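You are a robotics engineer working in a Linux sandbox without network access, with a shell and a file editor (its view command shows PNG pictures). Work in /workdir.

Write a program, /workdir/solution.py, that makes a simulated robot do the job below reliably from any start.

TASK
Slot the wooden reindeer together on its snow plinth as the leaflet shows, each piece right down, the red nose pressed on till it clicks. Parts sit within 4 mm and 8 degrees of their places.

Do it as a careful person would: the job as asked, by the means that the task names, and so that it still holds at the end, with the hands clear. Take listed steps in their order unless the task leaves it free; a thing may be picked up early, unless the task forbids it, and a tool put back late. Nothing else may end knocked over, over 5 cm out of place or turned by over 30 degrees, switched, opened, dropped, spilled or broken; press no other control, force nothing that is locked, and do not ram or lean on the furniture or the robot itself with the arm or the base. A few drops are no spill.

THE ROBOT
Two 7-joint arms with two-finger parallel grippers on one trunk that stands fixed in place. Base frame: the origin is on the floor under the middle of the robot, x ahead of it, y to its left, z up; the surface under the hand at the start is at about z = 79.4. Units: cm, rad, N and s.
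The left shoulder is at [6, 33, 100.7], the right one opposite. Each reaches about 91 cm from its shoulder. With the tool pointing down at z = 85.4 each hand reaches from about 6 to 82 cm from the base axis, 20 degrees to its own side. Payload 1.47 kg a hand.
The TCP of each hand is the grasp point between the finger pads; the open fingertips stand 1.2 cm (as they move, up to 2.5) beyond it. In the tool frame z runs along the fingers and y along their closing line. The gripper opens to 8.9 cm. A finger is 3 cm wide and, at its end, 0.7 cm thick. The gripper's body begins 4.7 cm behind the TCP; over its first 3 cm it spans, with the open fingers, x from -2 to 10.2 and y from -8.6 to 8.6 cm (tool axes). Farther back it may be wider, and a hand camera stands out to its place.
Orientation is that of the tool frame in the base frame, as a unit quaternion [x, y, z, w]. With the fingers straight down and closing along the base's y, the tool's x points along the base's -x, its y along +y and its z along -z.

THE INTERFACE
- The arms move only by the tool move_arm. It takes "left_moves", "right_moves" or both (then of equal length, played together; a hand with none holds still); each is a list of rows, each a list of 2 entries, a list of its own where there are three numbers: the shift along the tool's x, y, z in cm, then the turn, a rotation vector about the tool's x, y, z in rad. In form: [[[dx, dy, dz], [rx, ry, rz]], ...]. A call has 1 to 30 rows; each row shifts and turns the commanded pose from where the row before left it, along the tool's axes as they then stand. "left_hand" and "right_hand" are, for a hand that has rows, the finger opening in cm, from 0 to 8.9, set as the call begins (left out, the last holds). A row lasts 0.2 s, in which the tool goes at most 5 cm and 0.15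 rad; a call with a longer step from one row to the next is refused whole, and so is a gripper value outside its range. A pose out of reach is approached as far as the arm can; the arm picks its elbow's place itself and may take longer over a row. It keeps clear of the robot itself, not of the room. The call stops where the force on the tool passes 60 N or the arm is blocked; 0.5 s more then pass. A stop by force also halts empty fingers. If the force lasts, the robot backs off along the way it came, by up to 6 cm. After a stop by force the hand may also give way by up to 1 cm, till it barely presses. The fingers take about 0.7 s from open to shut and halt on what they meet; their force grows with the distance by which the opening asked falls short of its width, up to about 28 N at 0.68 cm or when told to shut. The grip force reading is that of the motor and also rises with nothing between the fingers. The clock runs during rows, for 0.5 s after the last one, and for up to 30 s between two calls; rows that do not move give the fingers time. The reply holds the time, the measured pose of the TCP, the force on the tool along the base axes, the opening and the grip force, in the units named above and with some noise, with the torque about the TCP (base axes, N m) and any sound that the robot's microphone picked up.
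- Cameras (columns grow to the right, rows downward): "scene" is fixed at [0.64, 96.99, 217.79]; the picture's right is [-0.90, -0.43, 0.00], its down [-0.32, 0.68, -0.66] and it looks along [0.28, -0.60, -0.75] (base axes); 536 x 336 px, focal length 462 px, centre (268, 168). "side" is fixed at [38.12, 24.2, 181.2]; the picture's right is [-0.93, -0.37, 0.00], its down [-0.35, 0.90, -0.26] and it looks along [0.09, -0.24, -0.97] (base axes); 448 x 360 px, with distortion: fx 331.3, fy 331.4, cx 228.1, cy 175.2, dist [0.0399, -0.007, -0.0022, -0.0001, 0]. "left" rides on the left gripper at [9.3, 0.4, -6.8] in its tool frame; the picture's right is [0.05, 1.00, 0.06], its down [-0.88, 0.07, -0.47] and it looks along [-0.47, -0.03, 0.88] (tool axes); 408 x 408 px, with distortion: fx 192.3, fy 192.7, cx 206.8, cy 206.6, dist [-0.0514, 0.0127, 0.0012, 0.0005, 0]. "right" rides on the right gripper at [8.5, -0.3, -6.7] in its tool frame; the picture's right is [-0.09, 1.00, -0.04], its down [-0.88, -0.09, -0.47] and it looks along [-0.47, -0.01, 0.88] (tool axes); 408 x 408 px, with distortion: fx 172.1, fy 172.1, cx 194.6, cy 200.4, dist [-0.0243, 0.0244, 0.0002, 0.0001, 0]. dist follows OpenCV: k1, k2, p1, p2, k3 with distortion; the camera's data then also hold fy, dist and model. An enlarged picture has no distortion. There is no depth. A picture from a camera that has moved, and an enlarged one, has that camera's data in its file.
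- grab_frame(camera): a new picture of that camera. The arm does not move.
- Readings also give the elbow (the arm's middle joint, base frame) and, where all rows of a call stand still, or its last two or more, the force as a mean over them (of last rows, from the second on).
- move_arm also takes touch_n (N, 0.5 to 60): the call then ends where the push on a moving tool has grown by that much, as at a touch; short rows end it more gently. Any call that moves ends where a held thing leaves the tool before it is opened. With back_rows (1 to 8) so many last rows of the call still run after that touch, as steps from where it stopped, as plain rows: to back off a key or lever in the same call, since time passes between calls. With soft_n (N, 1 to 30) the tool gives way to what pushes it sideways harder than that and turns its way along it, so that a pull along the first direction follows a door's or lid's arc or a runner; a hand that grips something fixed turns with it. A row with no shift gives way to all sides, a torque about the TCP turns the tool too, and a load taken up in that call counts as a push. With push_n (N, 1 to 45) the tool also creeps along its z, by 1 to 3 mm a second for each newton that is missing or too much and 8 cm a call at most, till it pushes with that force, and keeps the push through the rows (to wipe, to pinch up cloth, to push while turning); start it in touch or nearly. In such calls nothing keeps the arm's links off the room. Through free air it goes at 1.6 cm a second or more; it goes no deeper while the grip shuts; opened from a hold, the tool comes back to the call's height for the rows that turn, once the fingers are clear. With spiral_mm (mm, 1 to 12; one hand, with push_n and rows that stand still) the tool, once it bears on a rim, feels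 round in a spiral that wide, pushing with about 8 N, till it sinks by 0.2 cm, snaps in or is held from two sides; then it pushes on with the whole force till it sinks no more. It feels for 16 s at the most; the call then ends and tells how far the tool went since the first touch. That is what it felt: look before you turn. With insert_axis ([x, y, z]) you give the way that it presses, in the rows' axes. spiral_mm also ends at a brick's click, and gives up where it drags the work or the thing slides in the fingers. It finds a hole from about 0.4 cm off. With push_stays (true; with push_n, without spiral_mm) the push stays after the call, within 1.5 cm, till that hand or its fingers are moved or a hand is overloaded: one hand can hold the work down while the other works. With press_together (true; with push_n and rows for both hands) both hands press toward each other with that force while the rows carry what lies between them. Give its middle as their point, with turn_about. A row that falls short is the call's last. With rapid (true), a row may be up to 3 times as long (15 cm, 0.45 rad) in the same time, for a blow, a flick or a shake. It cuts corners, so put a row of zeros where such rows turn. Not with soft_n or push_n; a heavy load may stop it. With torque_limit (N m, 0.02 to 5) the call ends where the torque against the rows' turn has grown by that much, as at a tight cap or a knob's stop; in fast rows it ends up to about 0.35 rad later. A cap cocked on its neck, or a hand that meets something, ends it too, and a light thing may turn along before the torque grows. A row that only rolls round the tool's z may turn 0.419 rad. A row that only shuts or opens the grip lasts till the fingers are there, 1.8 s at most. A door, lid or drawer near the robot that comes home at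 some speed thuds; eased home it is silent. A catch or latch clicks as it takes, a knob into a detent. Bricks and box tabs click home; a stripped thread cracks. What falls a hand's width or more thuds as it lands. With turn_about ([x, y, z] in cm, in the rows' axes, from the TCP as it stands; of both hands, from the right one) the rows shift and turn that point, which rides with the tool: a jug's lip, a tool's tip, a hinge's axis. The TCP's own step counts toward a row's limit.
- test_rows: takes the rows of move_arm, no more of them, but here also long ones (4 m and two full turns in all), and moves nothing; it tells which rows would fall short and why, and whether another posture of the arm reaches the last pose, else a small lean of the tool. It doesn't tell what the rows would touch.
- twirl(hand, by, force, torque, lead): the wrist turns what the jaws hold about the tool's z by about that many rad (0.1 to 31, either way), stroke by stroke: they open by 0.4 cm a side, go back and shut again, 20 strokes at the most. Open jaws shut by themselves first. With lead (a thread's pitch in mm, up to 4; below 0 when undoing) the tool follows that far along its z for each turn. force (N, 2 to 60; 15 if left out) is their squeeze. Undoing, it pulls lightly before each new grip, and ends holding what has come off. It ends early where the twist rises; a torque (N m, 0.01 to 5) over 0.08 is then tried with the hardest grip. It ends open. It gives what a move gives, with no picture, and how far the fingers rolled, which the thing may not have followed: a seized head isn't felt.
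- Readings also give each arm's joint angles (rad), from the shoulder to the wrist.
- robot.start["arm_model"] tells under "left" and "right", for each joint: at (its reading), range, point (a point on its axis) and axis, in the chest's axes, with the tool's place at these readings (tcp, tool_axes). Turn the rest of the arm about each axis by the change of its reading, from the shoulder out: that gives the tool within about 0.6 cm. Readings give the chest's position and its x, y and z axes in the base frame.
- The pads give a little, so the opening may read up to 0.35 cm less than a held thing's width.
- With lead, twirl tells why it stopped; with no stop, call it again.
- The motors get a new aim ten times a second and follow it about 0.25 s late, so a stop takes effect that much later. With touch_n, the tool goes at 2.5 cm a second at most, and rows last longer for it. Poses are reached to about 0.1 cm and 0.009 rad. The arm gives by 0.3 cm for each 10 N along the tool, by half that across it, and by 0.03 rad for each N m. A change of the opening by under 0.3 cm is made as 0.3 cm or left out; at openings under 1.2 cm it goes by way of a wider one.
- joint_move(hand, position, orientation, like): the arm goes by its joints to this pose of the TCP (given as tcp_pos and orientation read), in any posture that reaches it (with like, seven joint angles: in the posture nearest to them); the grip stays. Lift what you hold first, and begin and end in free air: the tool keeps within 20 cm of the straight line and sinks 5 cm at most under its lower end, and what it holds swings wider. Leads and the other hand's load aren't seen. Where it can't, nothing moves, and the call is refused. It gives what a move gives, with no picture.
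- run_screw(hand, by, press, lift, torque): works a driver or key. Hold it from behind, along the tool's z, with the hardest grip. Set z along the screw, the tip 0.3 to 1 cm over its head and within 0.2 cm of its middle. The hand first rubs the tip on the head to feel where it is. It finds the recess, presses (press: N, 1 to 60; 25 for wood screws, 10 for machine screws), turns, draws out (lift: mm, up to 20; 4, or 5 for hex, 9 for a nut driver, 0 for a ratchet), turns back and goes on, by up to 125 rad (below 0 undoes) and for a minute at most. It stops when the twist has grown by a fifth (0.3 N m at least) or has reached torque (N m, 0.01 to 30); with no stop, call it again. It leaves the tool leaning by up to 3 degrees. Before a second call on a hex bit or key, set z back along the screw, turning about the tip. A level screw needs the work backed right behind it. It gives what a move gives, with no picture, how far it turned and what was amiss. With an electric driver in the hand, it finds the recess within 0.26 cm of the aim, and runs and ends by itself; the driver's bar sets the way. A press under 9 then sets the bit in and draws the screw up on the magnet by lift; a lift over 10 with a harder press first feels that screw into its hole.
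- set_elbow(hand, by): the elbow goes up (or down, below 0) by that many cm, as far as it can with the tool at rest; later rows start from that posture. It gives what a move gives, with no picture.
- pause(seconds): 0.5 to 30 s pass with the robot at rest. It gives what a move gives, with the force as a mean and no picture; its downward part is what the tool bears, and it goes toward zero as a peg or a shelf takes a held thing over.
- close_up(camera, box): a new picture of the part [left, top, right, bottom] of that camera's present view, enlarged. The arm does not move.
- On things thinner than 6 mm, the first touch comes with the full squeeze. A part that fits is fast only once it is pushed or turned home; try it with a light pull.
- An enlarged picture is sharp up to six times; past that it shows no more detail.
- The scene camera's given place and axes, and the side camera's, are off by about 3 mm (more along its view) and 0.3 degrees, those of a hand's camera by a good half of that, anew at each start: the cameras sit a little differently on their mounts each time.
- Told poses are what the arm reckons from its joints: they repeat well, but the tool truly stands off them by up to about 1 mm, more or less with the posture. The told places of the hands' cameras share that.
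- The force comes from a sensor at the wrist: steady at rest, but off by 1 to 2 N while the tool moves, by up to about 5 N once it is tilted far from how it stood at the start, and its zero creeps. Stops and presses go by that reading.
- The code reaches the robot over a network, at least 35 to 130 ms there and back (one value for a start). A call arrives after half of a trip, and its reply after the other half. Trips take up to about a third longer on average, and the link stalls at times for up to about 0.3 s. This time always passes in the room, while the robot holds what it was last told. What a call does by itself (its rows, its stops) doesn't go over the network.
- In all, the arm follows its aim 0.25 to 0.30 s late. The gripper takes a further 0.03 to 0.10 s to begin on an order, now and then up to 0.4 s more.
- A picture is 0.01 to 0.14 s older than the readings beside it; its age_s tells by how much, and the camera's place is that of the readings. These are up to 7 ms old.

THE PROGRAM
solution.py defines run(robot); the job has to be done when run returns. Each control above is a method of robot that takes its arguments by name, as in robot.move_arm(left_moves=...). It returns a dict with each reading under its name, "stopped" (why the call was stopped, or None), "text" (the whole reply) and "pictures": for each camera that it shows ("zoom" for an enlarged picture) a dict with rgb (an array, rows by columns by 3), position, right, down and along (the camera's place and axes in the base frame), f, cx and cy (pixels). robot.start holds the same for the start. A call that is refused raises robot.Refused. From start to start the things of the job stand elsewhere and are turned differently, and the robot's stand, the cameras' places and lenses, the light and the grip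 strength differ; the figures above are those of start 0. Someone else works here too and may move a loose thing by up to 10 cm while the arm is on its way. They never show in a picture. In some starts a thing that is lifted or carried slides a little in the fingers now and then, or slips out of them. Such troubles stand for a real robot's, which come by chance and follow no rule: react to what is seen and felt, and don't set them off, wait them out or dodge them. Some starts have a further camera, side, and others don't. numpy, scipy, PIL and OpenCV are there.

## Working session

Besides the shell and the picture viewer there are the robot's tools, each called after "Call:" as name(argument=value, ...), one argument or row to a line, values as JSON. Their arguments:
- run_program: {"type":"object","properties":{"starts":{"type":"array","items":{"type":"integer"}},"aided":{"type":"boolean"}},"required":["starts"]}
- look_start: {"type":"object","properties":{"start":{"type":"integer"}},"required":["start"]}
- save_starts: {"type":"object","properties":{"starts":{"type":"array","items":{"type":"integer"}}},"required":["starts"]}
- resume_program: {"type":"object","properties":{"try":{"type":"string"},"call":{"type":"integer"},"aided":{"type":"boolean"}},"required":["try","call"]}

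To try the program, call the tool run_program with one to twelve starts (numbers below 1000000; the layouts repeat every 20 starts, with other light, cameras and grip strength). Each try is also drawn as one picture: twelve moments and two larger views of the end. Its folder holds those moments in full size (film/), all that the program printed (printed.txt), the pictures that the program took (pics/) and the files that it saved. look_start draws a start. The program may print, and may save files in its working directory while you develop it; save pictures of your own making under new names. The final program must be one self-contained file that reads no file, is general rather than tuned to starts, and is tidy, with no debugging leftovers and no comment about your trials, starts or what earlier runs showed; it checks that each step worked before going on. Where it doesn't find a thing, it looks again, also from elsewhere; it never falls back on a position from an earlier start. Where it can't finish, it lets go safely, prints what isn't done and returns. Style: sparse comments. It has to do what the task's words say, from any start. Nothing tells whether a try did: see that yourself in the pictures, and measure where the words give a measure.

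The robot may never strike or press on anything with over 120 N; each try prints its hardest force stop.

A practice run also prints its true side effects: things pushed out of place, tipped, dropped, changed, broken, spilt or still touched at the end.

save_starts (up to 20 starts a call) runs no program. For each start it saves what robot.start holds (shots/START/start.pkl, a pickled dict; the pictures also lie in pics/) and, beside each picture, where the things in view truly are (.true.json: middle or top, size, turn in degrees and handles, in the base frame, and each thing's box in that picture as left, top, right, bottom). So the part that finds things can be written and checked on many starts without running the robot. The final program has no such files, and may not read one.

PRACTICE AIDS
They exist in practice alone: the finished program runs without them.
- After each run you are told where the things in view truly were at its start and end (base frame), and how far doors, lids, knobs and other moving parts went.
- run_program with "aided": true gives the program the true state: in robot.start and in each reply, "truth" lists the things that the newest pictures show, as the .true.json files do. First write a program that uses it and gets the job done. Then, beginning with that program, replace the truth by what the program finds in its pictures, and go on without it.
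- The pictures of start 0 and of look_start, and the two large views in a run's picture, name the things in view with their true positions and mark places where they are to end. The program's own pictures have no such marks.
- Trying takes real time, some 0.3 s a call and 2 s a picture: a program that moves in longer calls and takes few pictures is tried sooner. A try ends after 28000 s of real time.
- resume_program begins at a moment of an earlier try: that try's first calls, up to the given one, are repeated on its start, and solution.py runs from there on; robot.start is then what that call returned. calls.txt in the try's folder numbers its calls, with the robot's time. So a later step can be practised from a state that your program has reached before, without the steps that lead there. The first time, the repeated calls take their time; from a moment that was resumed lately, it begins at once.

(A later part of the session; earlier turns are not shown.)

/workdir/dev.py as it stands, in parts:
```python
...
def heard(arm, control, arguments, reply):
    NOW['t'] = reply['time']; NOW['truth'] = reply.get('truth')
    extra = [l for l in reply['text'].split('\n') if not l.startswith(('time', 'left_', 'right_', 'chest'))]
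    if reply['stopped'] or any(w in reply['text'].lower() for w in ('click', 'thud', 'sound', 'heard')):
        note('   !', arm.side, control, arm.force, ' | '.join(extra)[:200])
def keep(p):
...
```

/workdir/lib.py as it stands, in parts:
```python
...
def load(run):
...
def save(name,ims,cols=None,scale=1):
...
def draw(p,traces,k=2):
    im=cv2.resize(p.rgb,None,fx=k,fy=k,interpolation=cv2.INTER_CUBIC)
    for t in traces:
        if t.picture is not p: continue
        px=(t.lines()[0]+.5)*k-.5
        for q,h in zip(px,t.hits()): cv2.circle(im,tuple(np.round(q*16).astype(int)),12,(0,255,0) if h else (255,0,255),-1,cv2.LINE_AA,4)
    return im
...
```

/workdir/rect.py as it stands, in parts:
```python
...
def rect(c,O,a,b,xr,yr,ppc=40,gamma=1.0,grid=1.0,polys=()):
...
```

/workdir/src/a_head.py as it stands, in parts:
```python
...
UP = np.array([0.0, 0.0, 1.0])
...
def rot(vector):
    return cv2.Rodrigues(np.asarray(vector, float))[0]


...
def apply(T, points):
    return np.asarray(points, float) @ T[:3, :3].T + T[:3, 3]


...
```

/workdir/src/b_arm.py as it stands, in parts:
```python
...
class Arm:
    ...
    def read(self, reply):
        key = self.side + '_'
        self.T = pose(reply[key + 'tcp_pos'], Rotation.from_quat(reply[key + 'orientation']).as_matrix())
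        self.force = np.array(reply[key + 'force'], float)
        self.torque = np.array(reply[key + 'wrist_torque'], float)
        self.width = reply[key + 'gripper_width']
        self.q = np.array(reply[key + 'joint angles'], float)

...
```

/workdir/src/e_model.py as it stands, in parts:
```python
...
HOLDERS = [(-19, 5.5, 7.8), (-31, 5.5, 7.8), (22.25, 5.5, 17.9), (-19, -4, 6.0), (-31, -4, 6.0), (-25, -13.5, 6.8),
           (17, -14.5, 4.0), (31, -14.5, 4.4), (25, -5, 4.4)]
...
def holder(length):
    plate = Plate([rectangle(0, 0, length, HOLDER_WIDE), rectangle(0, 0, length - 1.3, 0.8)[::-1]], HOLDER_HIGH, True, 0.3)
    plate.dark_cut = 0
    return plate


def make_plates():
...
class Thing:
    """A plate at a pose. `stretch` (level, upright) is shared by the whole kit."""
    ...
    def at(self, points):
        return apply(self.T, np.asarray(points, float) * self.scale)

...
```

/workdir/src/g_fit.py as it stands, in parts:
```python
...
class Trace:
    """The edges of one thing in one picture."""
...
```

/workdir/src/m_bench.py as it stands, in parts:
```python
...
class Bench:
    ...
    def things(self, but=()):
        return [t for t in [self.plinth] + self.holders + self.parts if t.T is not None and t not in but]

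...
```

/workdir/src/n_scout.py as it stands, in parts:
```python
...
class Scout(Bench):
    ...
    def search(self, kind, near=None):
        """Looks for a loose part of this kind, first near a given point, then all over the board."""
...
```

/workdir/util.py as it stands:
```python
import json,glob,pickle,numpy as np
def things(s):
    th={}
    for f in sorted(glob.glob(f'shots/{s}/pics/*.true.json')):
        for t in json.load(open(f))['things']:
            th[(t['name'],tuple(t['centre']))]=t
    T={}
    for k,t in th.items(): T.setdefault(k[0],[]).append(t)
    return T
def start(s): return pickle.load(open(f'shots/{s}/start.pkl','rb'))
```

Call:
run_program(
  starts=[5,3],
  aided=true,
)

```text
start 5: the program ran to its end; ended at 137 s after 87 calls; force stops 0; side effects: deer legs is still touched; picture: runs/008_start5/film.png
truly, at the start (base frame, cm): pair of legs middle [54.5, 25.0, 88.5], turned -98.0 degrees; pair of legs middle [52.8, 12.6, 88.5], turned 132.0 degrees; reindeer rib middle [43.8, 26.8, 85.5], turned 81.0 degrees; reindeer rib middle [41.7, 15.9, 85.5], turned 81.0 degrees; red saddle middle [35.6, 22.0, 85.8], turned 81.0 degrees; white tail middle [28.7, -17.8, 85.4], turned 81.0 degrees; pair of ears middle [26.7, -31.1, 84.4], turned 81.0 degrees; pair of antlers middle [38.6, -25.3, 87.4], turned 98.0 degrees; reindeer body middle [46.5, -28.6, 88.4], turned -99.0 degrees; red nose middle [25.3, -12.8, 83.5], turned -179.0 degrees; snow plinth middle [44.9, -3.7, 83.5], turned -99.0 degrees; reindeer board middle [40.4, -4.0, 82.8], turned -99.0 degrees; reindeer leaflet middle [69.4, -4.4, 95.3], turned -90.0 degrees
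truly, at the end (base frame, cm): pair of legs middle [54.5, 25.0, 101.1], turned -98.0 degrees; pair of legs middle [44.1, -8.7, 89.1], turned 172.0 degrees; reindeer rib middle [43.8, 26.8, 85.5], turned 81.0 degrees; reindeer rib middle [41.7, 15.9, 85.5], turned 81.0 degrees; red saddle middle [35.6, 22.0, 85.8], turned 81.0 degrees; white tail middle [28.7, -17.8, 85.4], turned 81.0 degrees; pair of ears middle [26.7, -31.1, 84.4], turned 81.0 degrees; pair of antlers middle [38.6, -25.3, 87.4], turned 98.0 degrees; reindeer body middle [46.5, -28.6, 88.4], turned -99.0 degrees; red nose middle [25.4, -12.9, 83.5], turned -179.0 degrees; reindeer board middle [40.5, -4.0, 82.8], turned -99.0 degrees; snow plinth middle [44.9, -3.7, 83.5], turned -98.0 degrees; reindeer leaflet middle [69.4, -4.4, 95.3], turned -90.0 degrees
Traceback (most recent call last):
  File "solution.py", line 1432, in run
    try: _run(robot)
         ~~~~^^^^^^^
  File "solution.py", line 1402, in run
    builder.fit_part(step)
    ~~~~~~~~~~~~~~~~^^^^^^
  File "solution.py", line 1385, in fit_part
    self.insert(arm, step, part, turn)
    ~~~~~~~~~~~^^^^^^^^^^^^^^^^^^^^^^^
  File "solution.py", line 1364, in insert
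    raise Trouble('the %s hand did not get to the seat of the %s' % (arm.side, part.kind))
<run_path>.Trouble: the left hand did not get to the seat of the legs

start 3: the program ran to its end; ended at 454 s after 293 calls; force stops 0; side effects: none; picture: runs/008_start3/film.png
truly, at the start (base frame, cm): pair of legs middle [64.3, 23.5, 78.8], turned 93.0 degrees; pair of legs middle [64.6, 15.8, 78.8], turned 157.0 degrees; reindeer rib middle [55.6, 26.7, 76.1], turned 95.0 degrees; reindeer rib middle [54.2, 17.4, 76.1], turned 89.0 degrees; red saddle middle [47.9, 21.8, 76.4], turned 83.0 degrees; white tail middle [42.0, -17.5, 76.0], turned 83.0 degrees; pair of ears middle [41.9, -29.8, 75.1], turned 77.0 degrees; pair of antlers middle [49.9, -26.1, 77.9], turned 83.0 degrees; reindeer body middle [59.7, -27.7, 78.8], turned -97.0 degrees; red nose middle [36.8, -12.6, 73.5], turned 140.0 degrees; reindeer board middle [53.2, -3.7, 73.7], turned -97.0 degrees; snow plinth middle [57.6, -3.3, 74.3], turned -97.0 degrees; reindeer leaflet middle [83.2, -9.9, 85.3], turned -103.0 degrees
truly, at the end (base frame, cm): pair of legs middle [58.2, 1.7, 79.4], turned 173.0 degrees; pair of legs middle [57.0, -8.1, 79.4], turned 173.0 degrees; reindeer rib middle [57.9, -0.8, 84.1], turned 173.0 degrees; reindeer rib middle [54.2, 17.4, 76.1], turned 89.0 degrees; red saddle middle [57.6, -3.2, 84.4], turned 173.0 degrees; white tail middle [58.4, 3.5, 85.9], turned 173.0 degrees; pair of ears middle [56.8, -9.9, 91.1], turned -6.0 degrees; pair of antlers middle [56.6, -12.0, 93.7], turned -7.0 degrees; reindeer body middle [57.3, -6.0, 86.5], turned -97.0 degrees; red nose middle [36.8, -12.6, 73.5], turned 140.0 degrees; brass candle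 cup middle [61.1, -59.2, 75.1], turned -83.0 degrees
```

```bash
cd /workdir && cut -c1-330 runs/008_start3/notes.txt | grep -v " view " | head -90; echo; cut -c1-330 runs/008_start5/notes.txt | tail -22
```

```text
  56.3 found legs 0.94 [-27.35   3.32   0.1   -0.15  -0.05  10.02]
  56.3 found legs 0.82 [-19.79   4.61   0.09   0.03  -0.    73.51]
  56.3 found saddle 0.86 [-23.61 -12.72   0.    -0.08  -0.04   0.23]
  56.3 found rib 0.93 [-20.03  -5.9    0.03  -0.33  -0.04   6.01]
  56.3 found rib 0.86 [ -29.41   -5.67    0.02    0.13   -0.41 -167.14]
  56.3 found body 0.94 [21.31  5.22  0.04 -0.06  0.08  0.18]
  56.3 found antlers 0.89 [23.74 -4.71 -0.03 -0.25 -0.05 -0.06]
  56.3 found ears 0.91 [ 28.43 -12.2   -0.05  -0.17   0.05 174.54]
  56.3 found tail 0.92 [ 16.16 -13.65  -0.01   0.19  -0.03   1.56]
  56.3 found nose 1.0 [ 11.92 -19.37  -0.93   0.     0.    97.22]
  56.3 survey #0 [94.57 90.38] [('body', 0.95), ('legs', 0.95), ('legs', 0.84), ('antlers', 0.89), ('saddle', 0.85), ('rib', 0.92), ('rib', 0.86), ('ears', 0.9), ('tail', 0.9)] [array([-0.05, -0.13,  0.04]), array([ 0.  ,  0.07, -0.27])]
  56.3 plan legs left 0.34 0.29 tip [0.   0.   7.11] [ 0.  0. -1.] 2.0 2.0 [ 0.92 -0.4  -0.  ] [ 0.  0. -1.] [ 0.99 -0.13  0.01] [ 0.01  0.   -1.  ]
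  88.6 confirm legs #1 0.79 [419] [-0.   -0.   -0.01  0.   -0.04  0.3 ]
  93.3 grip 0.58 [ 0.1 -0.4 -0.1] [ 0.03 -0.04  0.07 -0.11 -0.01  0.09]
 100.0 measure legs #2 [('legs', 224, 0.75), ('plinth', 218, 0.94), ('legs', 335, 1.0), ('plinth', 440, 0.99)] [-0.03 -0.02  0.01 -0.16 -0.36 -0.12] [array([ 0.02, -0.04,  0.  ,  0.  ,  0.  ,  0.  ])] [ 0.01 -0.01 -0.  ] [-0.09  0.05  0.06]
 101.8 measure legs #3 [('legs', 232, 0.75), ('plinth', 208, 0.98), ('legs', 364, 1.0), ('plinth', 429, 0.99)] [ 0.02  0.01 -0.03  0.   -0.03  0.06] [array([ 0.01, -0.01, -0.02,  0.  ,  0.  , -0.02])] [ 0.01 -0.02 -0.  ] [-0.1   0.04  0.04]
 106.2    ! left move_arm [-0.5  0.   0. ] left joints allow a turn about the tool's z of: [4.014, -2.443] | stopped in row 11 (left hand): the force on the tool changed by as much as was asked; the commanded pose now lies on the row's line, a
 107.2 down stopped in row 11 (left hand): the force on the tool changed by as much as was asked; the commanded pose now lies on the row's line, as far along as the tool got [-0.3 -0.1 -0.3] [ 0.02 -0.03  0.01] [ 0.03 -0.07  0.57 -0.24 -0.1   0.05] 0.58
 108.8    ! left move_arm [ 0.1  0.  -0.3] left joints allow a turn about the tool's z of: [4.014, -2.443] | stopped in row 5 (left hand): the force on the tool changed by as much as was asked; the commanded pose now lies on the row's line, as
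 109.8 down stopped in row 5 (left hand): the force on the tool changed by as much as was asked; the commanded pose now lies on the row's line, as far along as the tool got [ 0.2  0.  -0.3] [0.01 0.02 0.01] [ 0.07 -0.08  0.57 -0.13 -0.09  0.05] 0.58
 111.5    ! left move_arm [-0.5  0.1  0.6] left joints allow a turn about the tool's z of: [4.014, -2.443] | stopped in row 5 (left hand): the force on the tool changed by as much as was asked; the commanded pose now lies on the row's line, as
 112.5 down stopped in row 5 (left hand): the force on the tool changed by as much as was asked; the commanded pose now lies on the row's line, as far along as the tool got [-0.4 -0.1 -0.1] [-0.06 -0.01  0.01] [ 0.08 -0.07  0.57 -0.01 -0.08 -0.18] 0.58
 114.0    ! left move_arm [-0.5 -0.2  0.7] left joints allow a turn about the tool's z of: [4.014, -2.443] | stopped in row 5 (left hand): the force on the tool changed by as much as was asked; the commanded pose now lies on the row's line, as
 115.0 down stopped in row 5 (left hand): the force on the tool changed by as much as was asked; the commanded pose now lies on the row's line, as far along as the tool got [-0.4 -0.8  0.5] [-0.03 -0.03 -0.02] [ 0.06 -0.05  0.59  0.21 -0.07 -0.07] 0.58
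 118.0 measure legs #4 [('legs', 371, 0.87), ('plinth', 218, 0.98), ('legs', 367, 0.99), ('plinth', 406, 1.0)] [-0.06  0.08  0.02 -0.59 -0.02  0.15] [array([-0.04,  0.02, -0.01, -0.  ,  0.  ,  0.09])] [ 0.01 -0.01 -0.  ] [-0.1   0.04  0.04]
 118.0 SEATED legs [-0.03 -0.01  0.62 -0.38 -0.09 -0.01]
 118.0 plan legs left 0.5 0.29 tip [0.   0.   7.11] [ 0.  0. -1.] 2.0 2.0 [-0.05  1.   -0.  ] [-0. -0. -1.] [-0.99  0.12 -0.01] [ 0.01  0.   -1.  ]
 136.9 confirm legs #5 0.79 [425] [-0.    0.01 -0.01  0.24 -0.01 -0.17]
 141.7 grip 0.58 [0.1 0.1 0. ] [0.03 0.01 0.09 0.09 0.11 0.05]
 152.8 measure legs #6 [('legs', 225, 0.59), ('plinth', 215, 0.9), ('legs', 331, 1.0), ('plinth', 261, 0.99)] [ 0.09 -0.   -0.01 -0.07 -0.27 -0.17] [array([ 0.01,  0.04, -0.01, -0.  , -0.  ,  0.03])] [-0.   -0.01  0.  ] [-0.02 -0.03 -0.05]
 154.6 measure legs #7 [('legs', 231, 0.84), ('plinth', 200, 0.94), ('legs', 365, 0.99), ('plinth', 251, 0.99)] [ 0.03 -0.01 -0.   -0.06 -0.   -0.02] [array([ 0.01,  0.01, -0.01,  0.  ,  0.  , -0.01])] [0.   0.01 0.01] [-0.02 -0.04 -0.06]
 158.6    ! left move_arm [0.  0.4 0.7] left joints allow a turn about the tool's z of: [0.873, -6.283] | stopped in row 9 (left hand): the force on the tool changed by as much as was asked; the commanded pose now lies on the row's line, as
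 159.6 down stopped in row 9 (left hand): the force on the tool changed by as much as was asked; the commanded pose now lies on the row's line, as far along as the tool got [0.1 0.3 0.1] [-0.01  0.03  0.  ] [ 0.03 -0.01  0.59  0.12  0.28 -0.09] 0.58
 161.2    ! left move_arm [-0.4  0.1  0.6] left joints allow a turn about the tool's z of: [0.873, -6.283] | stopped in row 5 (left hand): the force on the tool changed by as much as was asked; the commanded pose now lies on the row's line, as
 162.2 down stopped in row 5 (left hand): the force on the tool changed by as much as was asked; the commanded pose now lies on the row's line, as far along as the tool got [-0.3  0.   0.3] [ 0.03 -0.02  0.01] [ 0.01 -0.04  0.59  0.12  0.28 -0.09] 0.58
 163.7    ! left move_arm [-0.2  0.4  0.3] left joints allow a turn about the tool's z of: [0.873, -6.283] | stopped in row 5 (left hand): the force on the tool changed by as much as was asked; the commanded pose now lies on the row's line, as
 164.7 down stopped in row 5 (left hand): the force on the tool changed by as much as was asked; the commanded pose now lies on the row's line, as far along as the tool got [-0.2  0.6  0.2] [-0.02  0.01 -0.01] [ 0.04 -0.03  0.54  0.03 -0.19  0.13] 0.58
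 166.3    ! left move_arm [-0.5  0.5  0.8] left joints allow a turn about the tool's z of: [0.873, -6.283] | stopped in row 5 (left hand): the force on the tool changed by as much as was asked; the commanded pose now lies on the row's line, as
 167.3 down stopped in row 5 (left hand): the force on the tool changed by as much as was asked; the commanded pose now lies on the row's line, as far along as the tool got [0.  0.6 0.2] [-0.05  0.02 -0.01] [ 0.08 -0.06  0.54 -0.08 -0.2   0.14] 0.58
 170.3 measure legs #8 [('legs', 372, 0.57), ('plinth', 217, 0.93), ('legs', 363, 0.99), ('plinth', 231, 0.99)] [-0.    0.08  0.08  0.05  0.18 -0.16] [array([-0.01,  0.04,  0.01,  0.  ,  0.  , -0.05])] [-0.  0. -0.] [-0.02 -0.05 -0.04]
 170.3 SEATED legs [ 0.03  0.01  0.6  -0.03 -0.01  0.03]
 170.3 plan body right 0.54 0.5 tip [2.67 0.   2.72] [ 0.  0. -1.] 1.67 0.42 [0.12 0.99 0.  ] [ 0.  0. -1.] [ 0.14  0.99 -0.  ] [ 0.01 -0.   -1.  ]
 187.3 confirm body #9 0.65 [684] [ 0.01 -0.04  0.   -0.11 -0.01 -0.14]
 192.5 grip 0.58 [-0.6  0.3  0.1] [ 0.02  0.02 -0.02  0.11  0.04  0.07]
 197.4 measure body #10 [('body', 335, 0.82), ('legs', 257, 0.9), ('legs', 278, 0.81), ('body', 441, 0.88), ('legs', 409, 0.99), ('legs', 406, 0.98)] [-0.02 -0.01 -0.07 -0.05  0.23  0.05] [array([ 0.06,  0.01, -0.02,  0.14,  0.03,  0.05]), array([-0.03,  0.03,  0.  ,  0.  ,  0.07,  0.05])] [ 0.01 -0.01  0.  ] [0.03 0.03 0.01]
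 199.4 measure body #11 [('body', 336, 0.78), ('legs', 249, 0.88), ('legs', 287, 0.79), ('body', 447, 0.88), ('legs', 385, 0.98), ('legs', 385, 0.98)] [-0.01  0.01 -0.02  0.12 -0.1   0.07] [array([-0.01, -0.  , -0.01,  0.06,  0.02,  0.01]), array([-0.02, -0.  , -0.  , -0.01,  0.08,  0.03])] [-0. -0.  0.] [0.01 0.04 0.01]
 206.0    ! right move_arm [-0.4  0.   0.1] right joints allow a turn about the tool's z of: [4.014, -2.793] | stopped in row 20 (right hand): the force on the tool changed by as much as was asked; the commanded pose now lies on the row's line,
 207.0 down stopped in row 20 (right hand): the force on the tool changed by as much as was asked; the commanded pose now lies on the row's line, as far along as the tool got [-0.3  0.4 -0.2] [-0.08 -0.06  0.  ] [-0.1   0.05  0.05  0.45  0.33  0.1 ] 0.58
 210.0 measure body #12 [('body', 599, 0.56), ('legs', 260, 0.92), ('legs', 310, 0.81), ('body', 555, 0.84), ('legs', 301, 0.94), ('legs', 319, 0.96)] [ 0.09 -0.06  0.01 -0.37 -0.27  0.1 ] [array([ 0.03,  0.02,  0.  , -0.06,  0.06,  0.  ]), array([-0.  ,  0.02,  0.  ,  0.03,  0.04, -0.11])] [-0. -0. -0.] [ 0.02  0.03 -0.01]
 210.0 SEATED body [ 0.01 -0.02  0.05  0.13  0.07  0.01]
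 210.0 plan nose right 0.02 0.0 tip [0.   0.   0.17] [ 0.  0. -1.] 2.0 1.06 [0. 1. 0.] [ 0.  0. -1.] [0.13 0.99 0.  ] [ 0.01  0.   -1.  ]
 223.6 confirm nose #13 0.75 [48] [-0.13 -0.02 -0.01  0.    0.    0.  ]
 226.3    ! right move_arm [-0.6 -0.2  1.2] right joints allow a turn about the tool's z of: [4.887, -1.92] | stopped in row 9 (right hand): the force on the tool changed by as much as was asked; the commanded pose now lies on the row's line, a
 226.3 grip 3.28 [-0.6 -0.2  1.2] [ 0.   -0.04 -0.63 -0.49  0.   -0.16]
 228.4 the fingers missed the nose
 228.4 plan rib left 1.75 1.26 tip [-2.12  0.    1.57] [ 0.25  0.   -0.97] 0.86 0.27 [ 0.02  0.97 -0.25] [-0.01 -0.25 -0.97] [-0.96  0.12 -0.25] [ 0.25 -0.03 -0.97]
 244.6 confirm rib #14 0.24 [207] [-0.03 -0.02 -0.02  0.19 -0.05  0.9 ]
 244.6 the rib has been moved
 244.6 plan rib left 1.26 0.71 tip [-2.    0.    1.69] [ 0.  0. -1.] 0.62 0.22 [ 0.1  -0.99  0.  ] [-0. -0. -1.] [ 0.99 -0.13  0.01] [ 0.01  0.   -1.  ]
 251.7 test left left hand would fall short: row 1, 2 (row 1: joint 5, 7 at its end (1 is at the shoulder); short by 2.3 cm and 1.414 rad; another posture of the arm reaches the last pose)
 258.4 confirm rib #15 0.84 [199] [-0.02  0.05 -0.01 -0.14 -0.01  0.  ]
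 262.9 grip 0.58 [ 0.2 -0.3 -0.6] [ 0.04 -0.01 -0.01 -0.02  0.1   0.09]
 270.6 measure rib #16 [('rib', 12, 0.5), ('body', 352, 0.97), ('rib', 169, 0.98), ('body', 348, 0.96)] [ 0.05 -0.   -0.04  0.05 -0.31  0.04] [array([ 0.03,  0.04, -0.01, -0.08,  0.18, -0.07])] [-0.01 -0.02  0.01] [ 0.03  0.1  -0.07]
 272.4 measure rib #17 [('rib', 11, 0.45), ('body', 331, 0.96), ('rib', 169, 0.95), ('body', 327, 0.94)] [ 0.01  0.01 -0.    0.11 -0.16  0.06] [array([ 0.01,  0.  , -0.  , -0.02,  0.03, -0.  ])] [-0.   -0.01  0.  ] [ 0.02  0.08 -0.06]
 279.8    ! left move_arm [ 0.3 -0.2  0.1] left joints allow a turn about the tool's z of: [4.014, -2.618] | stopped in row 22 (left hand): the force on the tool changed by as much as was asked; the commanded pose now lies on the row's line, a
 280.8 down stopped in row 22 (left hand): the force on the tool changed by as much as was asked; the commanded pose now lies on the row's line, as far along as the tool got [ 0.3 -0.2 -0.2] [0.05 0.05 0.01] [ 0.02  0.08 -0.03 -0.06 -0.03  0.17] 0.58
 283.8 measure rib #18 [('rib', 157, 0.94), ('body', 315, 0.94), ('rib', 154, 0.96), ('body', 299, 0.97)] [-0.03 -0.01  0.02  0.71 -0.18  0.1 ] [array([ 0.01,  0.01, -0.01, -0.  ,  0.01, -0.02])] [-0.   -0.01  0.01] [ 0.04  0.08 -0.09]
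 283.8 SEATED rib [ 0.01  0.06 -0.01  0.66 -0.2   0.29]
 283.8 plan saddle left 1.11 0.88 tip [0.   0.   4.83] [ 0.  0. -1.] 2.0 0.58 [ 0.13  0.99 -0.  ] [-0. -0. -1.] [-0.99  0.13 -0.  ] [ 0.  0. -1.]
 295.4 confirm saddle #19 0.77 [214] [-0.02  0.03  0.01  0.93 -0.    0.52]
 299.0 grip 0.58 [ 0.1 -0.1 -0.6] [ 0.04  0.04 -0.01  0.26 -0.17  0.24]
 312.2 measure saddle #20 [('saddle', 130, 0.53), ('body', 342, 0.98), ('body', 80, 0.99)] [ 0.05 -0.09  0.06 -0.6   0.25 -0.06] [array([-0.  ,  0.03,  0.03, -0.11,  0.07,  0.08])] [ 0.    0.02 -0.  ] [-0.02  0.   -0.01]
 313.9 measure saddle #21 [('saddle', 125, 0.51), ('body', 349, 0.97), ('body', 80, 0.99)] [ 0.17 -0.04 -0.12 -0.34 -0.46 -0.06] [array([ 0.01,  0.01,  0.01, -0.01,  0.  ,  0.01])] [-0. -0.  0.] [-0.01 -0.   -0.  ]
 320.9    ! left move_arm [ 0.2 -0.1 -0.1] left joints allow a turn about the tool's z of: [0.873, -5.934] | stopped in row 22 (left hand): the force on the tool changed by as much as was asked; the commanded pose now lies on the row's line, a
 321.9 down stopped in row 22 (left hand): the force on the tool changed by as much as was asked; the commanded pose now lies on the row's line, as far along as the tool got [ 0.1  0.1 -0.2] [-0.02  0.04  0.  ] [ 0.03  0.05 -0.04  0.21 -0.35 -0.01] 0.58
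 324.9 measure saddle #22 [('saddle', 171, 0.62), ('body', 337, 0.96), ('body', 81, 0.98)] [ 0.02 -0.05 -0.07 -0.5  -0.24  0.09] [array([ 0.  , -0.05,  0.  ,  0.01,  0.03,  0.31])] [0. 0. 0.] [-0.   -0.01 -0.01]
 324.9 SEATED saddle [ 0.1   0.   -0.11 -0.33 -0.58 -0.23]
 324.9 plan tail right 1.03 0.79 tip [-0.33  0.    2.95] [ 0.  0. -1.] 1.85 0.74 [ 0.12  0.99 -0.  ] [ 0. -0. -1.] [-0.99  0.12 -0.  ] [ 0.    0.01 -1.  ]
 341.2 confirm tail #23 0.94 [112] [-0.02 -0.09  0.    0.07  0.07 -0.26]
 345.1 grip 0.58 [-0.5 -0.1 -0.1] [ 0.04  0.03  0.   -0.14 -0.2  -0.09]
 352.6 measure tail #24 [('tail', 43, 0.81), ('body', 212, 0.88), ('tail', 90, 0.92), ('body', 256, 0.76)] [ 0.1  -0.02 -0.   -0.11 -0.07 -0.03] [array([-0.06, -0.14, -0.05, -0.17, -0.12, -0.04])] [0.01 0.01 0.01] [-0.04  0.05 -0.  ]
 354.3 measure tail #25 [('tail', 45, 0.71), ('body', 204, 0.86), ('tail', 88, 0.9), ('body', 250, 0.78)] [-0.06 -0.01 -0.01  0.03  0.24 -0.05] [array([-0.01, -0.04, -0.02, -0.12, -0.01, -0.01])] [0.01 0.01 0.01] [-0.06  0.04 -0.04]
 359.6    ! right move_arm [-0.7 -0.2  1.5] right joints allow a turn about the tool's z of: [5.934, -0.524] | stopped in row 14 (right hand): the force on the tool changed by as much as was asked; the commanded pose now lies on the row's line,
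 360.6 down stopped in row 14 (right hand): the force on the tool changed by as much as was asked; the commanded pose now lies on the row's line, as far along as the tool got [-0.4 -0.1  0.4] [ 0.01 -0.1   0.  ] [ 0.04  0.1  -0.16  0.22  0.27  0.46] 0.58
 363.6 measure tail #26 [('tail', 139, 0.71), ('body', 186, 0.9), ('tail', 130, 0.93), ('body', 221, 0.79)] [-0.03 -0.1   0.04 -0.37 -0.54 -0.04] [array([ 0.01,  0.01, -0.03, -0.08, -0.06,  0.07])] [0.   0.   0.01] [-0.04  0.02 -0.08]
 363.6 SEATED tail [ 0.01  0.01 -0.07 -0.09 -0.35  0.36]
 363.6 plan ears right 1.81 1.56 tip [-2.33  0.    1.72] [ 0.  0. -1.] 0.58 0.55 [-0.22 -0.98  0.  ] [-0. -0. -1.] [-0.99  0.12  0.  ] [-0.  0. -1.]
 387.3 confirm ears #27 0.97 [212] [-0.06 -0.04  0.   -0.14 -0.07  0.03]
 391.0 grip 0.58 [-0.4 -0.2 -0.3] [ 0.03 -0.   -0.01 -0.1  -0.03 -0.01]
 402.6 measure ears #28 [('ears', 31, 1.0), ('body', 439, 0.89), ('ears', 145, 0.98), ('body', 282, 0.93)] [ 0.12 -0.02 -0.05  0.   -0.51 -0.24] [array([0.  , 0.08, 0.14, 0.17, 0.26, 0.34])] [-0.    0.01 -0.02] [-0.02  0.08 -0.04]

 110.8 SEATED legs [-0.03 -0.01  0.7  -0.17  0.2  -0.11]
 110.8 plan legs left 0.56 0.32 tip [0.   0.   8.03] [ 0.  0. -1.] 2.0 2.0 [-0.14 -0.99 -0.  ] [-0.  0. -1.] [ 0.99 -0.15  0.01] [ 0.01 -0.   -1.  ]
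 117.6 test right right hand would fall short: row 1, 2 (row 1: the arm would meet the robot's body; short by 11.7 cm and 0.157 rad; another posture of the arm reaches the last pose)
 126.1 view right 0 [ 13.21 -17.66  12.6 ] [ 0.58  0.52 -0.63] [-1.61  1.28  2.12  2.93 -1.7   0.74 -1.91]
 128.6 confirm legs #5 0.81 [199] [-0.04 -0.04 -0.01 -0.08  0.02 -0.01]
 133.7 grip 0.55 [-0.4  0.3 -0.1] [-0.   -0.01  0.07 -0.13  0.22 -0.11]
 137.2 refused it found no way there; nothing moved
 137.2 travel short left 26.87 1.57 [-1.82 -0.13  1.91  1.72  0.12  1.39 -1.64] [-0.53  0.46  1.4   1.87 -0.48  1.23  0.88]
 137.2 Traceback (most recent call last):
  File "solution.py", line 1432, in run
    try: _run(robot)
         ~~~~^^^^^^^
  File "solution.py", line 1402, in run
    builder.fit_part(step)
    ~~~~~~~~~~~~~~~~^^^^^^
  File "solution.py", line 1385, in fit_part
    self.insert(arm, step, part, turn)
    ~~~~~~~~~~~^^^^^^^^^^^^^^^^^^^^^^^
  File "solution.py", line 1364, in insert
    raise Trouble('the %s hand did not get to the seat of the %s' % (arm.side, part.kind))
<run_path>.Trouble: the left hand did not get to the seat of the legs
```

View /workdir/runs/008_start3/film.png

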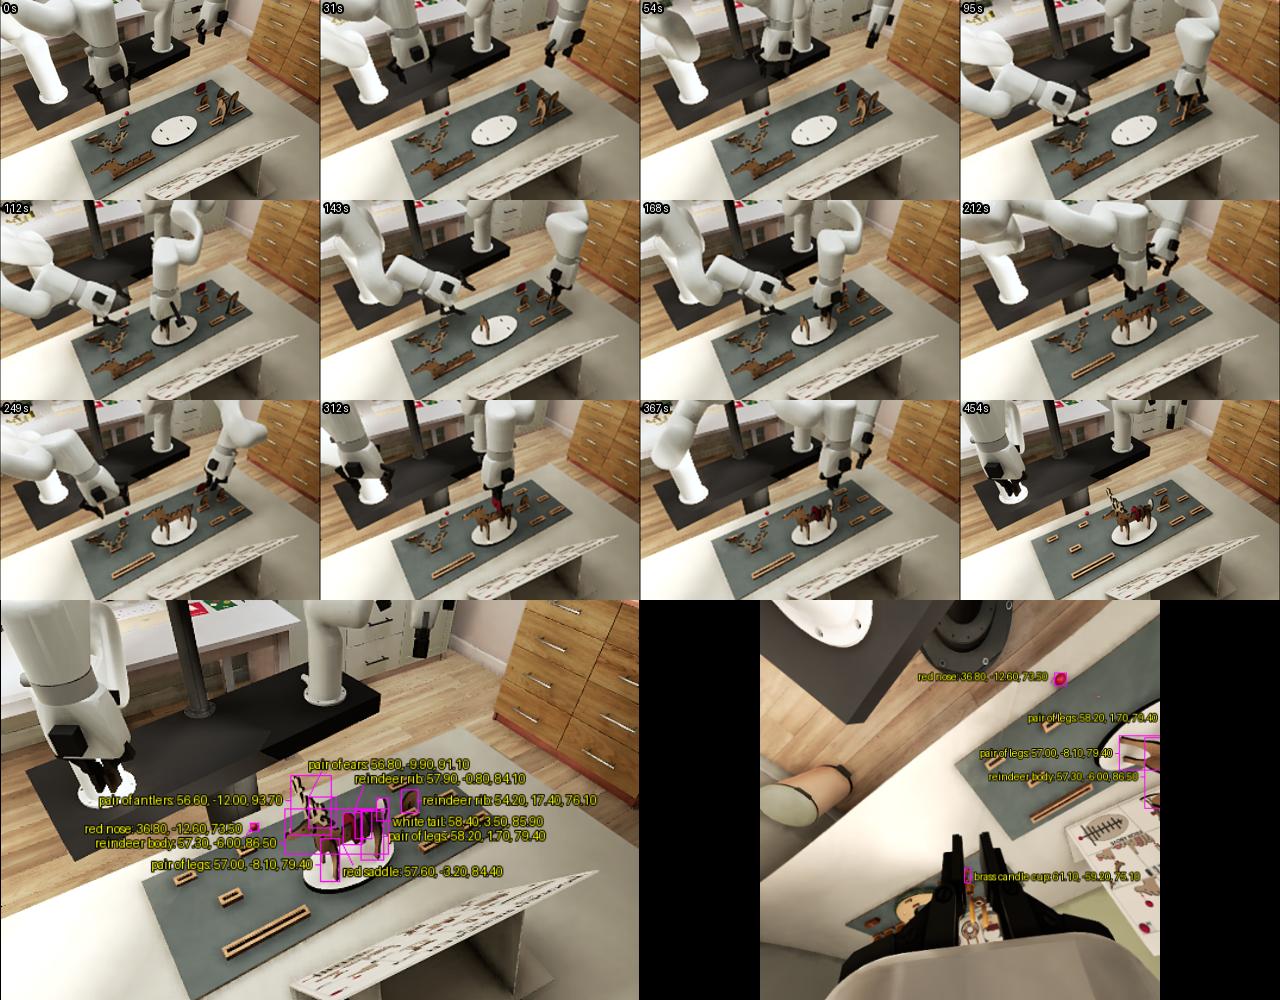

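```bash
cd /workdir && cat >> lib.py <<'E'
PL=make_plates()
def scene(d,P,k):
    F=d['fits'][k];st=F['stretch'].copy();hs=iter(HOLDERS)
    th=[Thing(kind,holder(next(hs)[2]) if kind=='holder' else PL[kind],st,T.copy()) for kind,T,_ in F['things']]
    tg=[t for t,f in zip(th,F['things']) if f[2]];pics=[]
    for n,T in F['pics']:
        p=P[n];p.arm=None;p.told=T;p.offset=np.zeros(3);pics.append(p)
    return F,pics,th,tg
def overlay(d,P,k,z=1.3):
    F,pics,th,tg=scene(d,P,k);out=[]
    for p in pics:
        tr=[t for t in(Trace(p,x,th) for x in tg) if t.count]
        for t in tr:t.search(.1)
        im=draw(p,tr,z);cv2.putText(im,'#%d'%k,(3,14),0,.5,(255,255,0),1);out.append(im)
    return out
E
cat > sh.py <<'E'
from lib import *
# sh.py run k k k ... [run2 k ...]
ims=[];z=1.0;cols=4
for a in sys.argv[1:]:
    if a.startswith('z'): z=float(a[1:])
    elif a.startswith('c'): cols=int(a[1:])
    elif '_' in a: d,P=load(a)
    elif a.startswith('r'): ims+=[cv2.resize(p.rgb,None,fx=z,fy=z) for p in scene(d,P,int(a[1:]))[1]]
    else: ims+=overlay(d,P,int(a),z)
save('v/a.png',ims,cols)
E
python3 - <<'E'
s=open('dev.py').read()
s=s.replace("('time', 'left_', 'right_', 'chest')","('time', 'left_', 'right_', 'chest', 'left joints', 'right joints')")
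s=s.replace("' | '.join(extra)[:200])","' | '.join(extra).replace('the force on the tool changed by as much as was asked', 'touch').replace(\"; the commanded pose now lies on the row's line, as far along as the tool got\", '')[:300])")
open('dev.py','w').write(s)
E
cut -c1-260 runs/008_start3/notes.txt | grep -v -E " view |  ! " | tail -11 | sed 's/stopped in.*got//' ; python3 sh.py 008_start3 14 r14 20 3 11 24 28
```

```text
 410.6 down  [-0.8 -0.3  0.8] [ 0.03 -0.15  0.  ] [ 0.02 -0.02 -0.01 -0.12 -0.02  0.15] 0.58
 413.6 measure ears #30 [('ears', 190, 0.71), ('body', 453, 0.88), ('ears', 194, 0.95), ('body', 256, 0.89)] [-0.01 -0.    0.01  0.15  0.05  0.27] [array([ 0.  ,  0.02,  0.01, -0.03,  0.15,  0.01])] [-0. -0. -0.] [ 0.01  0.02 -0.01]
 413.6 SEATED ears [-0.02  0.01  0.01 -0.13  0.    0.41]
 413.6 plan antlers right 0.86 0.62 tip [0.   0.   3.04] [ 0.  0. -1.] 1.93 0.6 [ 0.13  0.99 -0.  ] [-0.  0. -1.] [ 0.99 -0.11  0.  ] [ 0.    0.01 -1.  ]
 420.6 confirm antlers #31 0.74 [595] [ 0.   -0.02 -0.01  0.4   0.07  0.05]
 425.5 grip 0.58 [-0.8  0.2 -0.3] [0.02 0.01 0.02 0.2  0.02 0.07]
 433.2 measure antlers #32 [('antlers', 241, 0.82), ('body', 361, 0.96), ('antlers', 204, 0.98), ('body', 224, 0.9)] [ 0.01 -0.02  0.03  0.03 -0.04  0.14] [array([-0.03,  0.06, -0.07,  0.22, -0.18, -0.45])] [-0.01 -0.04  0.02] [ 0.02  0.05 -0.07]
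 435.0 measure antlers #33 [('antlers', 253, 0.79), ('body', 353, 0.97), ('antlers', 305, 0.95), ('body', 223, 0.91)] [-0.02  0.   -0.02  0.09 -0.03 -0.15] [array([-0.02,  0.01, -0.05,  0.03, -0.05, -0.04])] [-0.   -0.02  0.02] [ 0.    0.08 -0.11]
 441.5 down  [-0.6  0.   0.7] [-0.01 -0.08  0.  ] [-0.05  0.06 -0.03  0.24 -0.14  0.16] 0.58
 444.5 measure antlers #34 [('antlers', 574, 0.76), ('body', 338, 0.98), ('antlers', 601, 0.95), ('body', 199, 0.89)] [ 0.06 -0.04  0.05  0.13 -0.04  0.06] [array([ 0.01, -0.  , -0.01, -0.01, -0.05,  0.05])] [ 0.   -0.01  0.01] [-0.    0.08 -0.11]
 444.5 SEATED antlers [ 0.02  0.02  0.02  0.32 -0.17  0.16]
```

View /workdir/v/a.png

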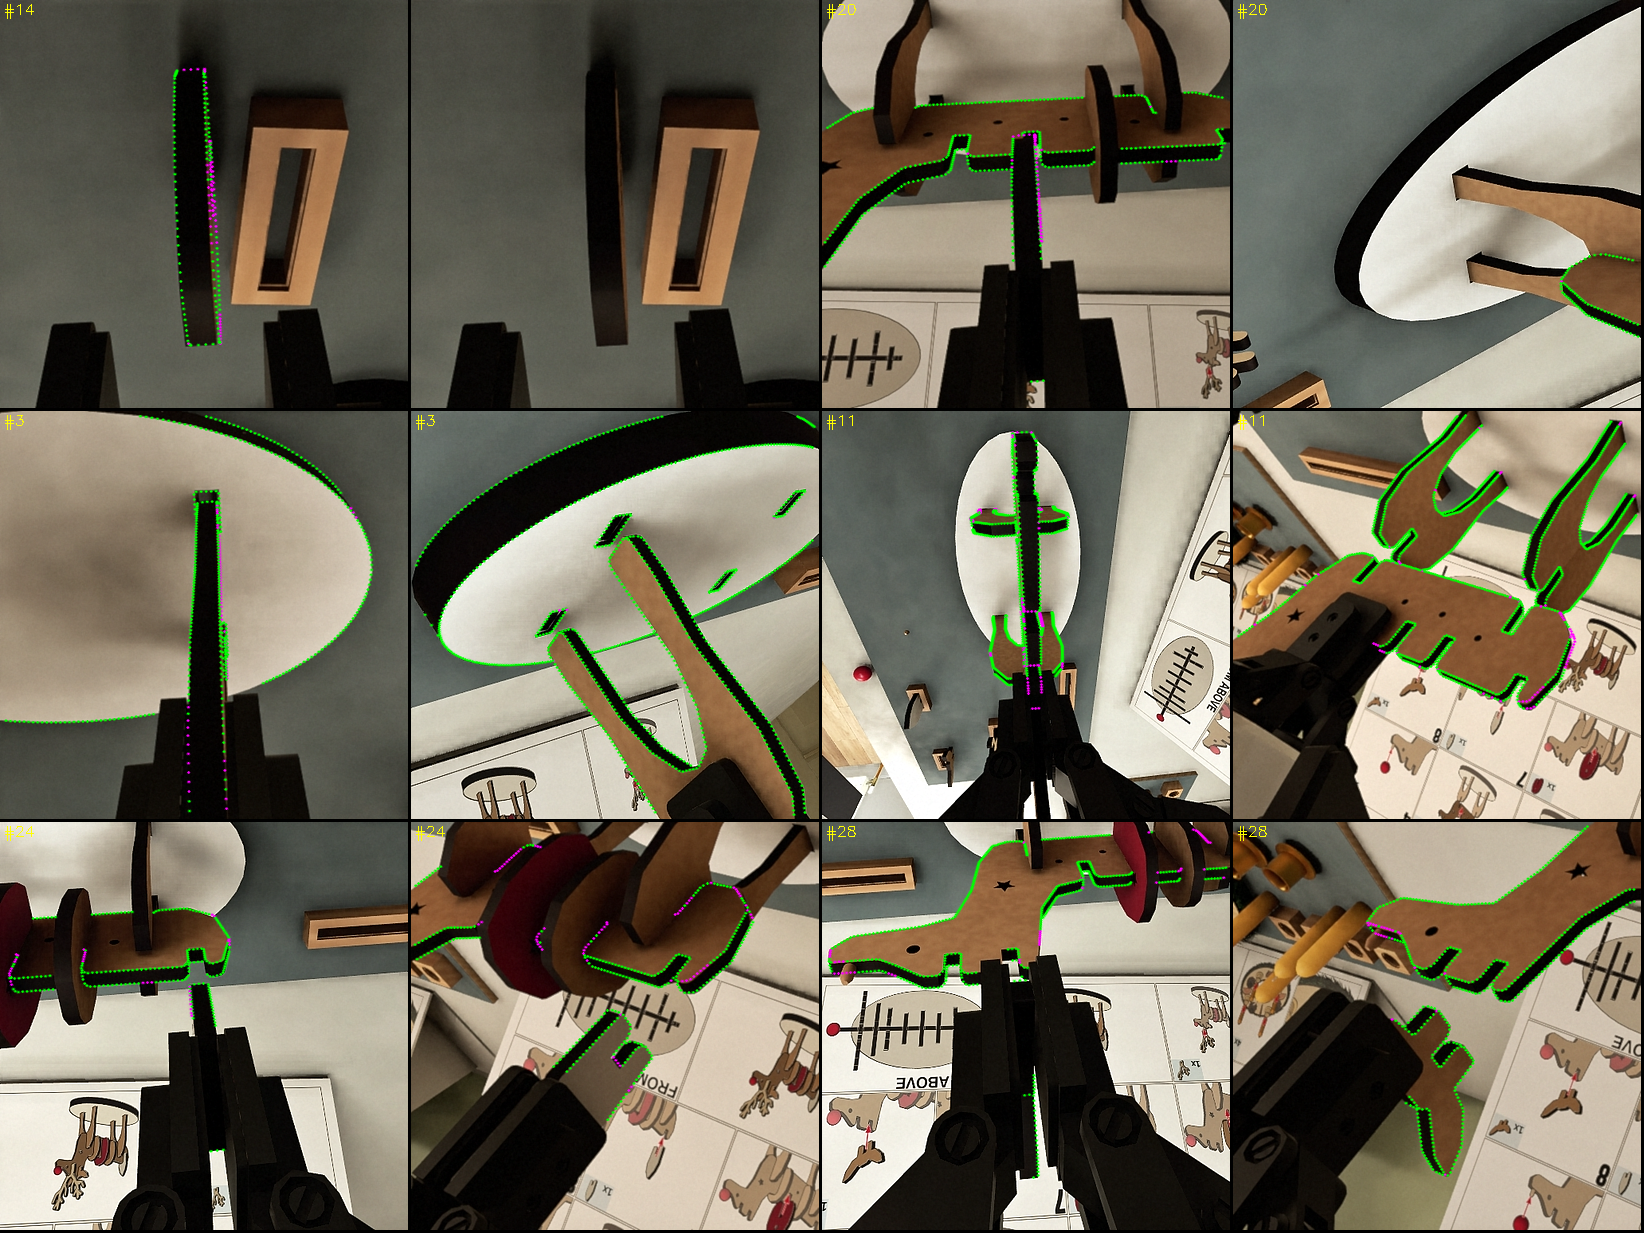

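```bash
cd /workdir && cat >> lib.py <<'E'
def rectify(p,O,a,b,xr,yr,ppc=60,gamma=1.0,grid=1.0,polys=()):
    import rect as R_
    T=p.T;c=dict(rgb=p.rgb,position=T[:3,3],right=T[:3,0],down=T[:3,1],along=T[:3,2],f=p.f,cx=p.centre[0]+.5,cy=p.centre[1]+.5)
    return R_.rect(c,O,a,b,xr,yr,ppc,gamma,grid,polys)
E
python3 - <<'E'
from lib import *
d,P=load('008_start3');ims=[]
for k in (11,28):
    F,pics,th,tg=scene(d,P,k);p=pics[1];T,w=p.hands[1]
    s=np.sign((p.T[:3,3]-T[:3,3])@T[:3,1])
    ims.append(rectify(p,apply(T,[0,s*(w/2+.7),0]),T[:3,0],-T[:3,2],(-3,3),(-3.5,3.5),60,.45))
F,pics,th,tg=scene(d,P,28);b=tg[1]
for p in pics:
    s=np.sign((p.T[:3,3]-b.T[:3,3])@b.T[:3,1])
    ims.append(rectify(p,b.at([0,0,0]),b.T[:3,0]*b.stretch[0],b.T[:3,2]*b.stretch[1],(11,15),(8.3,12.5),100,.8,.5))
save('v/a.png',ims)
for s in range(40):
    T=things(s)
    try:
        pl=T['snow plinth'][0];n=T['red nose'][0];k=pl['size'][0]/21.6
        print(s,(rot(UP*np.radians(-pl['yaw']))@(np.array(n['centre'])-pl['centre'])/[k,k,1]).round(1),n['tilt'],end=' | ')
    except KeyError: pass
E
```

```text
0 [ 11.5 -15.    0. ] 0 | 1 [  5.5 -13.8   0. ] 0 | 2 [  7.  -18.5   0. ] 0 | 3 [ 12.5 -20.7  -0.8] 0 | 4 [ 16.9 -10.7   0. ] 0 | 5 [ 12.5 -18.6   0. ] 0 | 6 [ 13.  -18.7   0. ] 0 | 7 [ 11.7 -16.2   0. ] 0 | 8 [  3.  -17.5   0. ] 0 | 9 [ 11.2 -14.5   0. ] 0 | 10 [ 10.6 -13.6   0. ] 0 | 11 [ 11.4 -17.4   0. ] 0 | 12 [ 21.3 -18.9   0. ] 0 | 13 [  1.6 -10.8   0. ] 0 | 14 [ 12.8 -19.9  -0.9] 122 | 15 [15.6 -8.6  0. ] 0 | 16 [  1.3 -11.9   0. ] 0 | 17 [  9.6 -13.8   0. ] 0 | 18 [  9.  -12.7   0. ] 0 | 19 [13.1 -7.9  0. ] 0 | 20 [ 11.6 -14.9   0. ] 0 | 21 [  5.5 -13.8   0. ] 0 | 22 [  7.  -18.5   0. ] 0 | 23 [ 12.5 -20.7  -0.8] 0 | 24 [ 16.9 -10.7   0. ] 0 | 25 [ 12.5 -18.6   0. ] 0 | 26 [ 13.  -18.7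   0. ] 0 | 27 [ 11.7 -16.2   0. ] 0 | 28 [  3.  -17.5   0. ] 0 | 29 [ 11.2 -14.5   0. ] 0 | 30 [ 10.6 -13.6   0. ] 0 | 31 [ 11.4 -17.4   0. ] 0 | 32 [ 21.3 -18.9   0. ] 0 | 33 [  1.6 -10.8   0. ] 0 | 34 [ 13.2 -22.5  -0.9] 180 | 35 [15.5 -8.6  0. ] 0 | 36 [  1.3 -11.9   0. ] 0 | 37 [  9.5 -13.8   0. ] 0 | 38 [  9.  -12.7   0. ] 0 | 39 [13.1 -7.9  0. ] 0 | 
```

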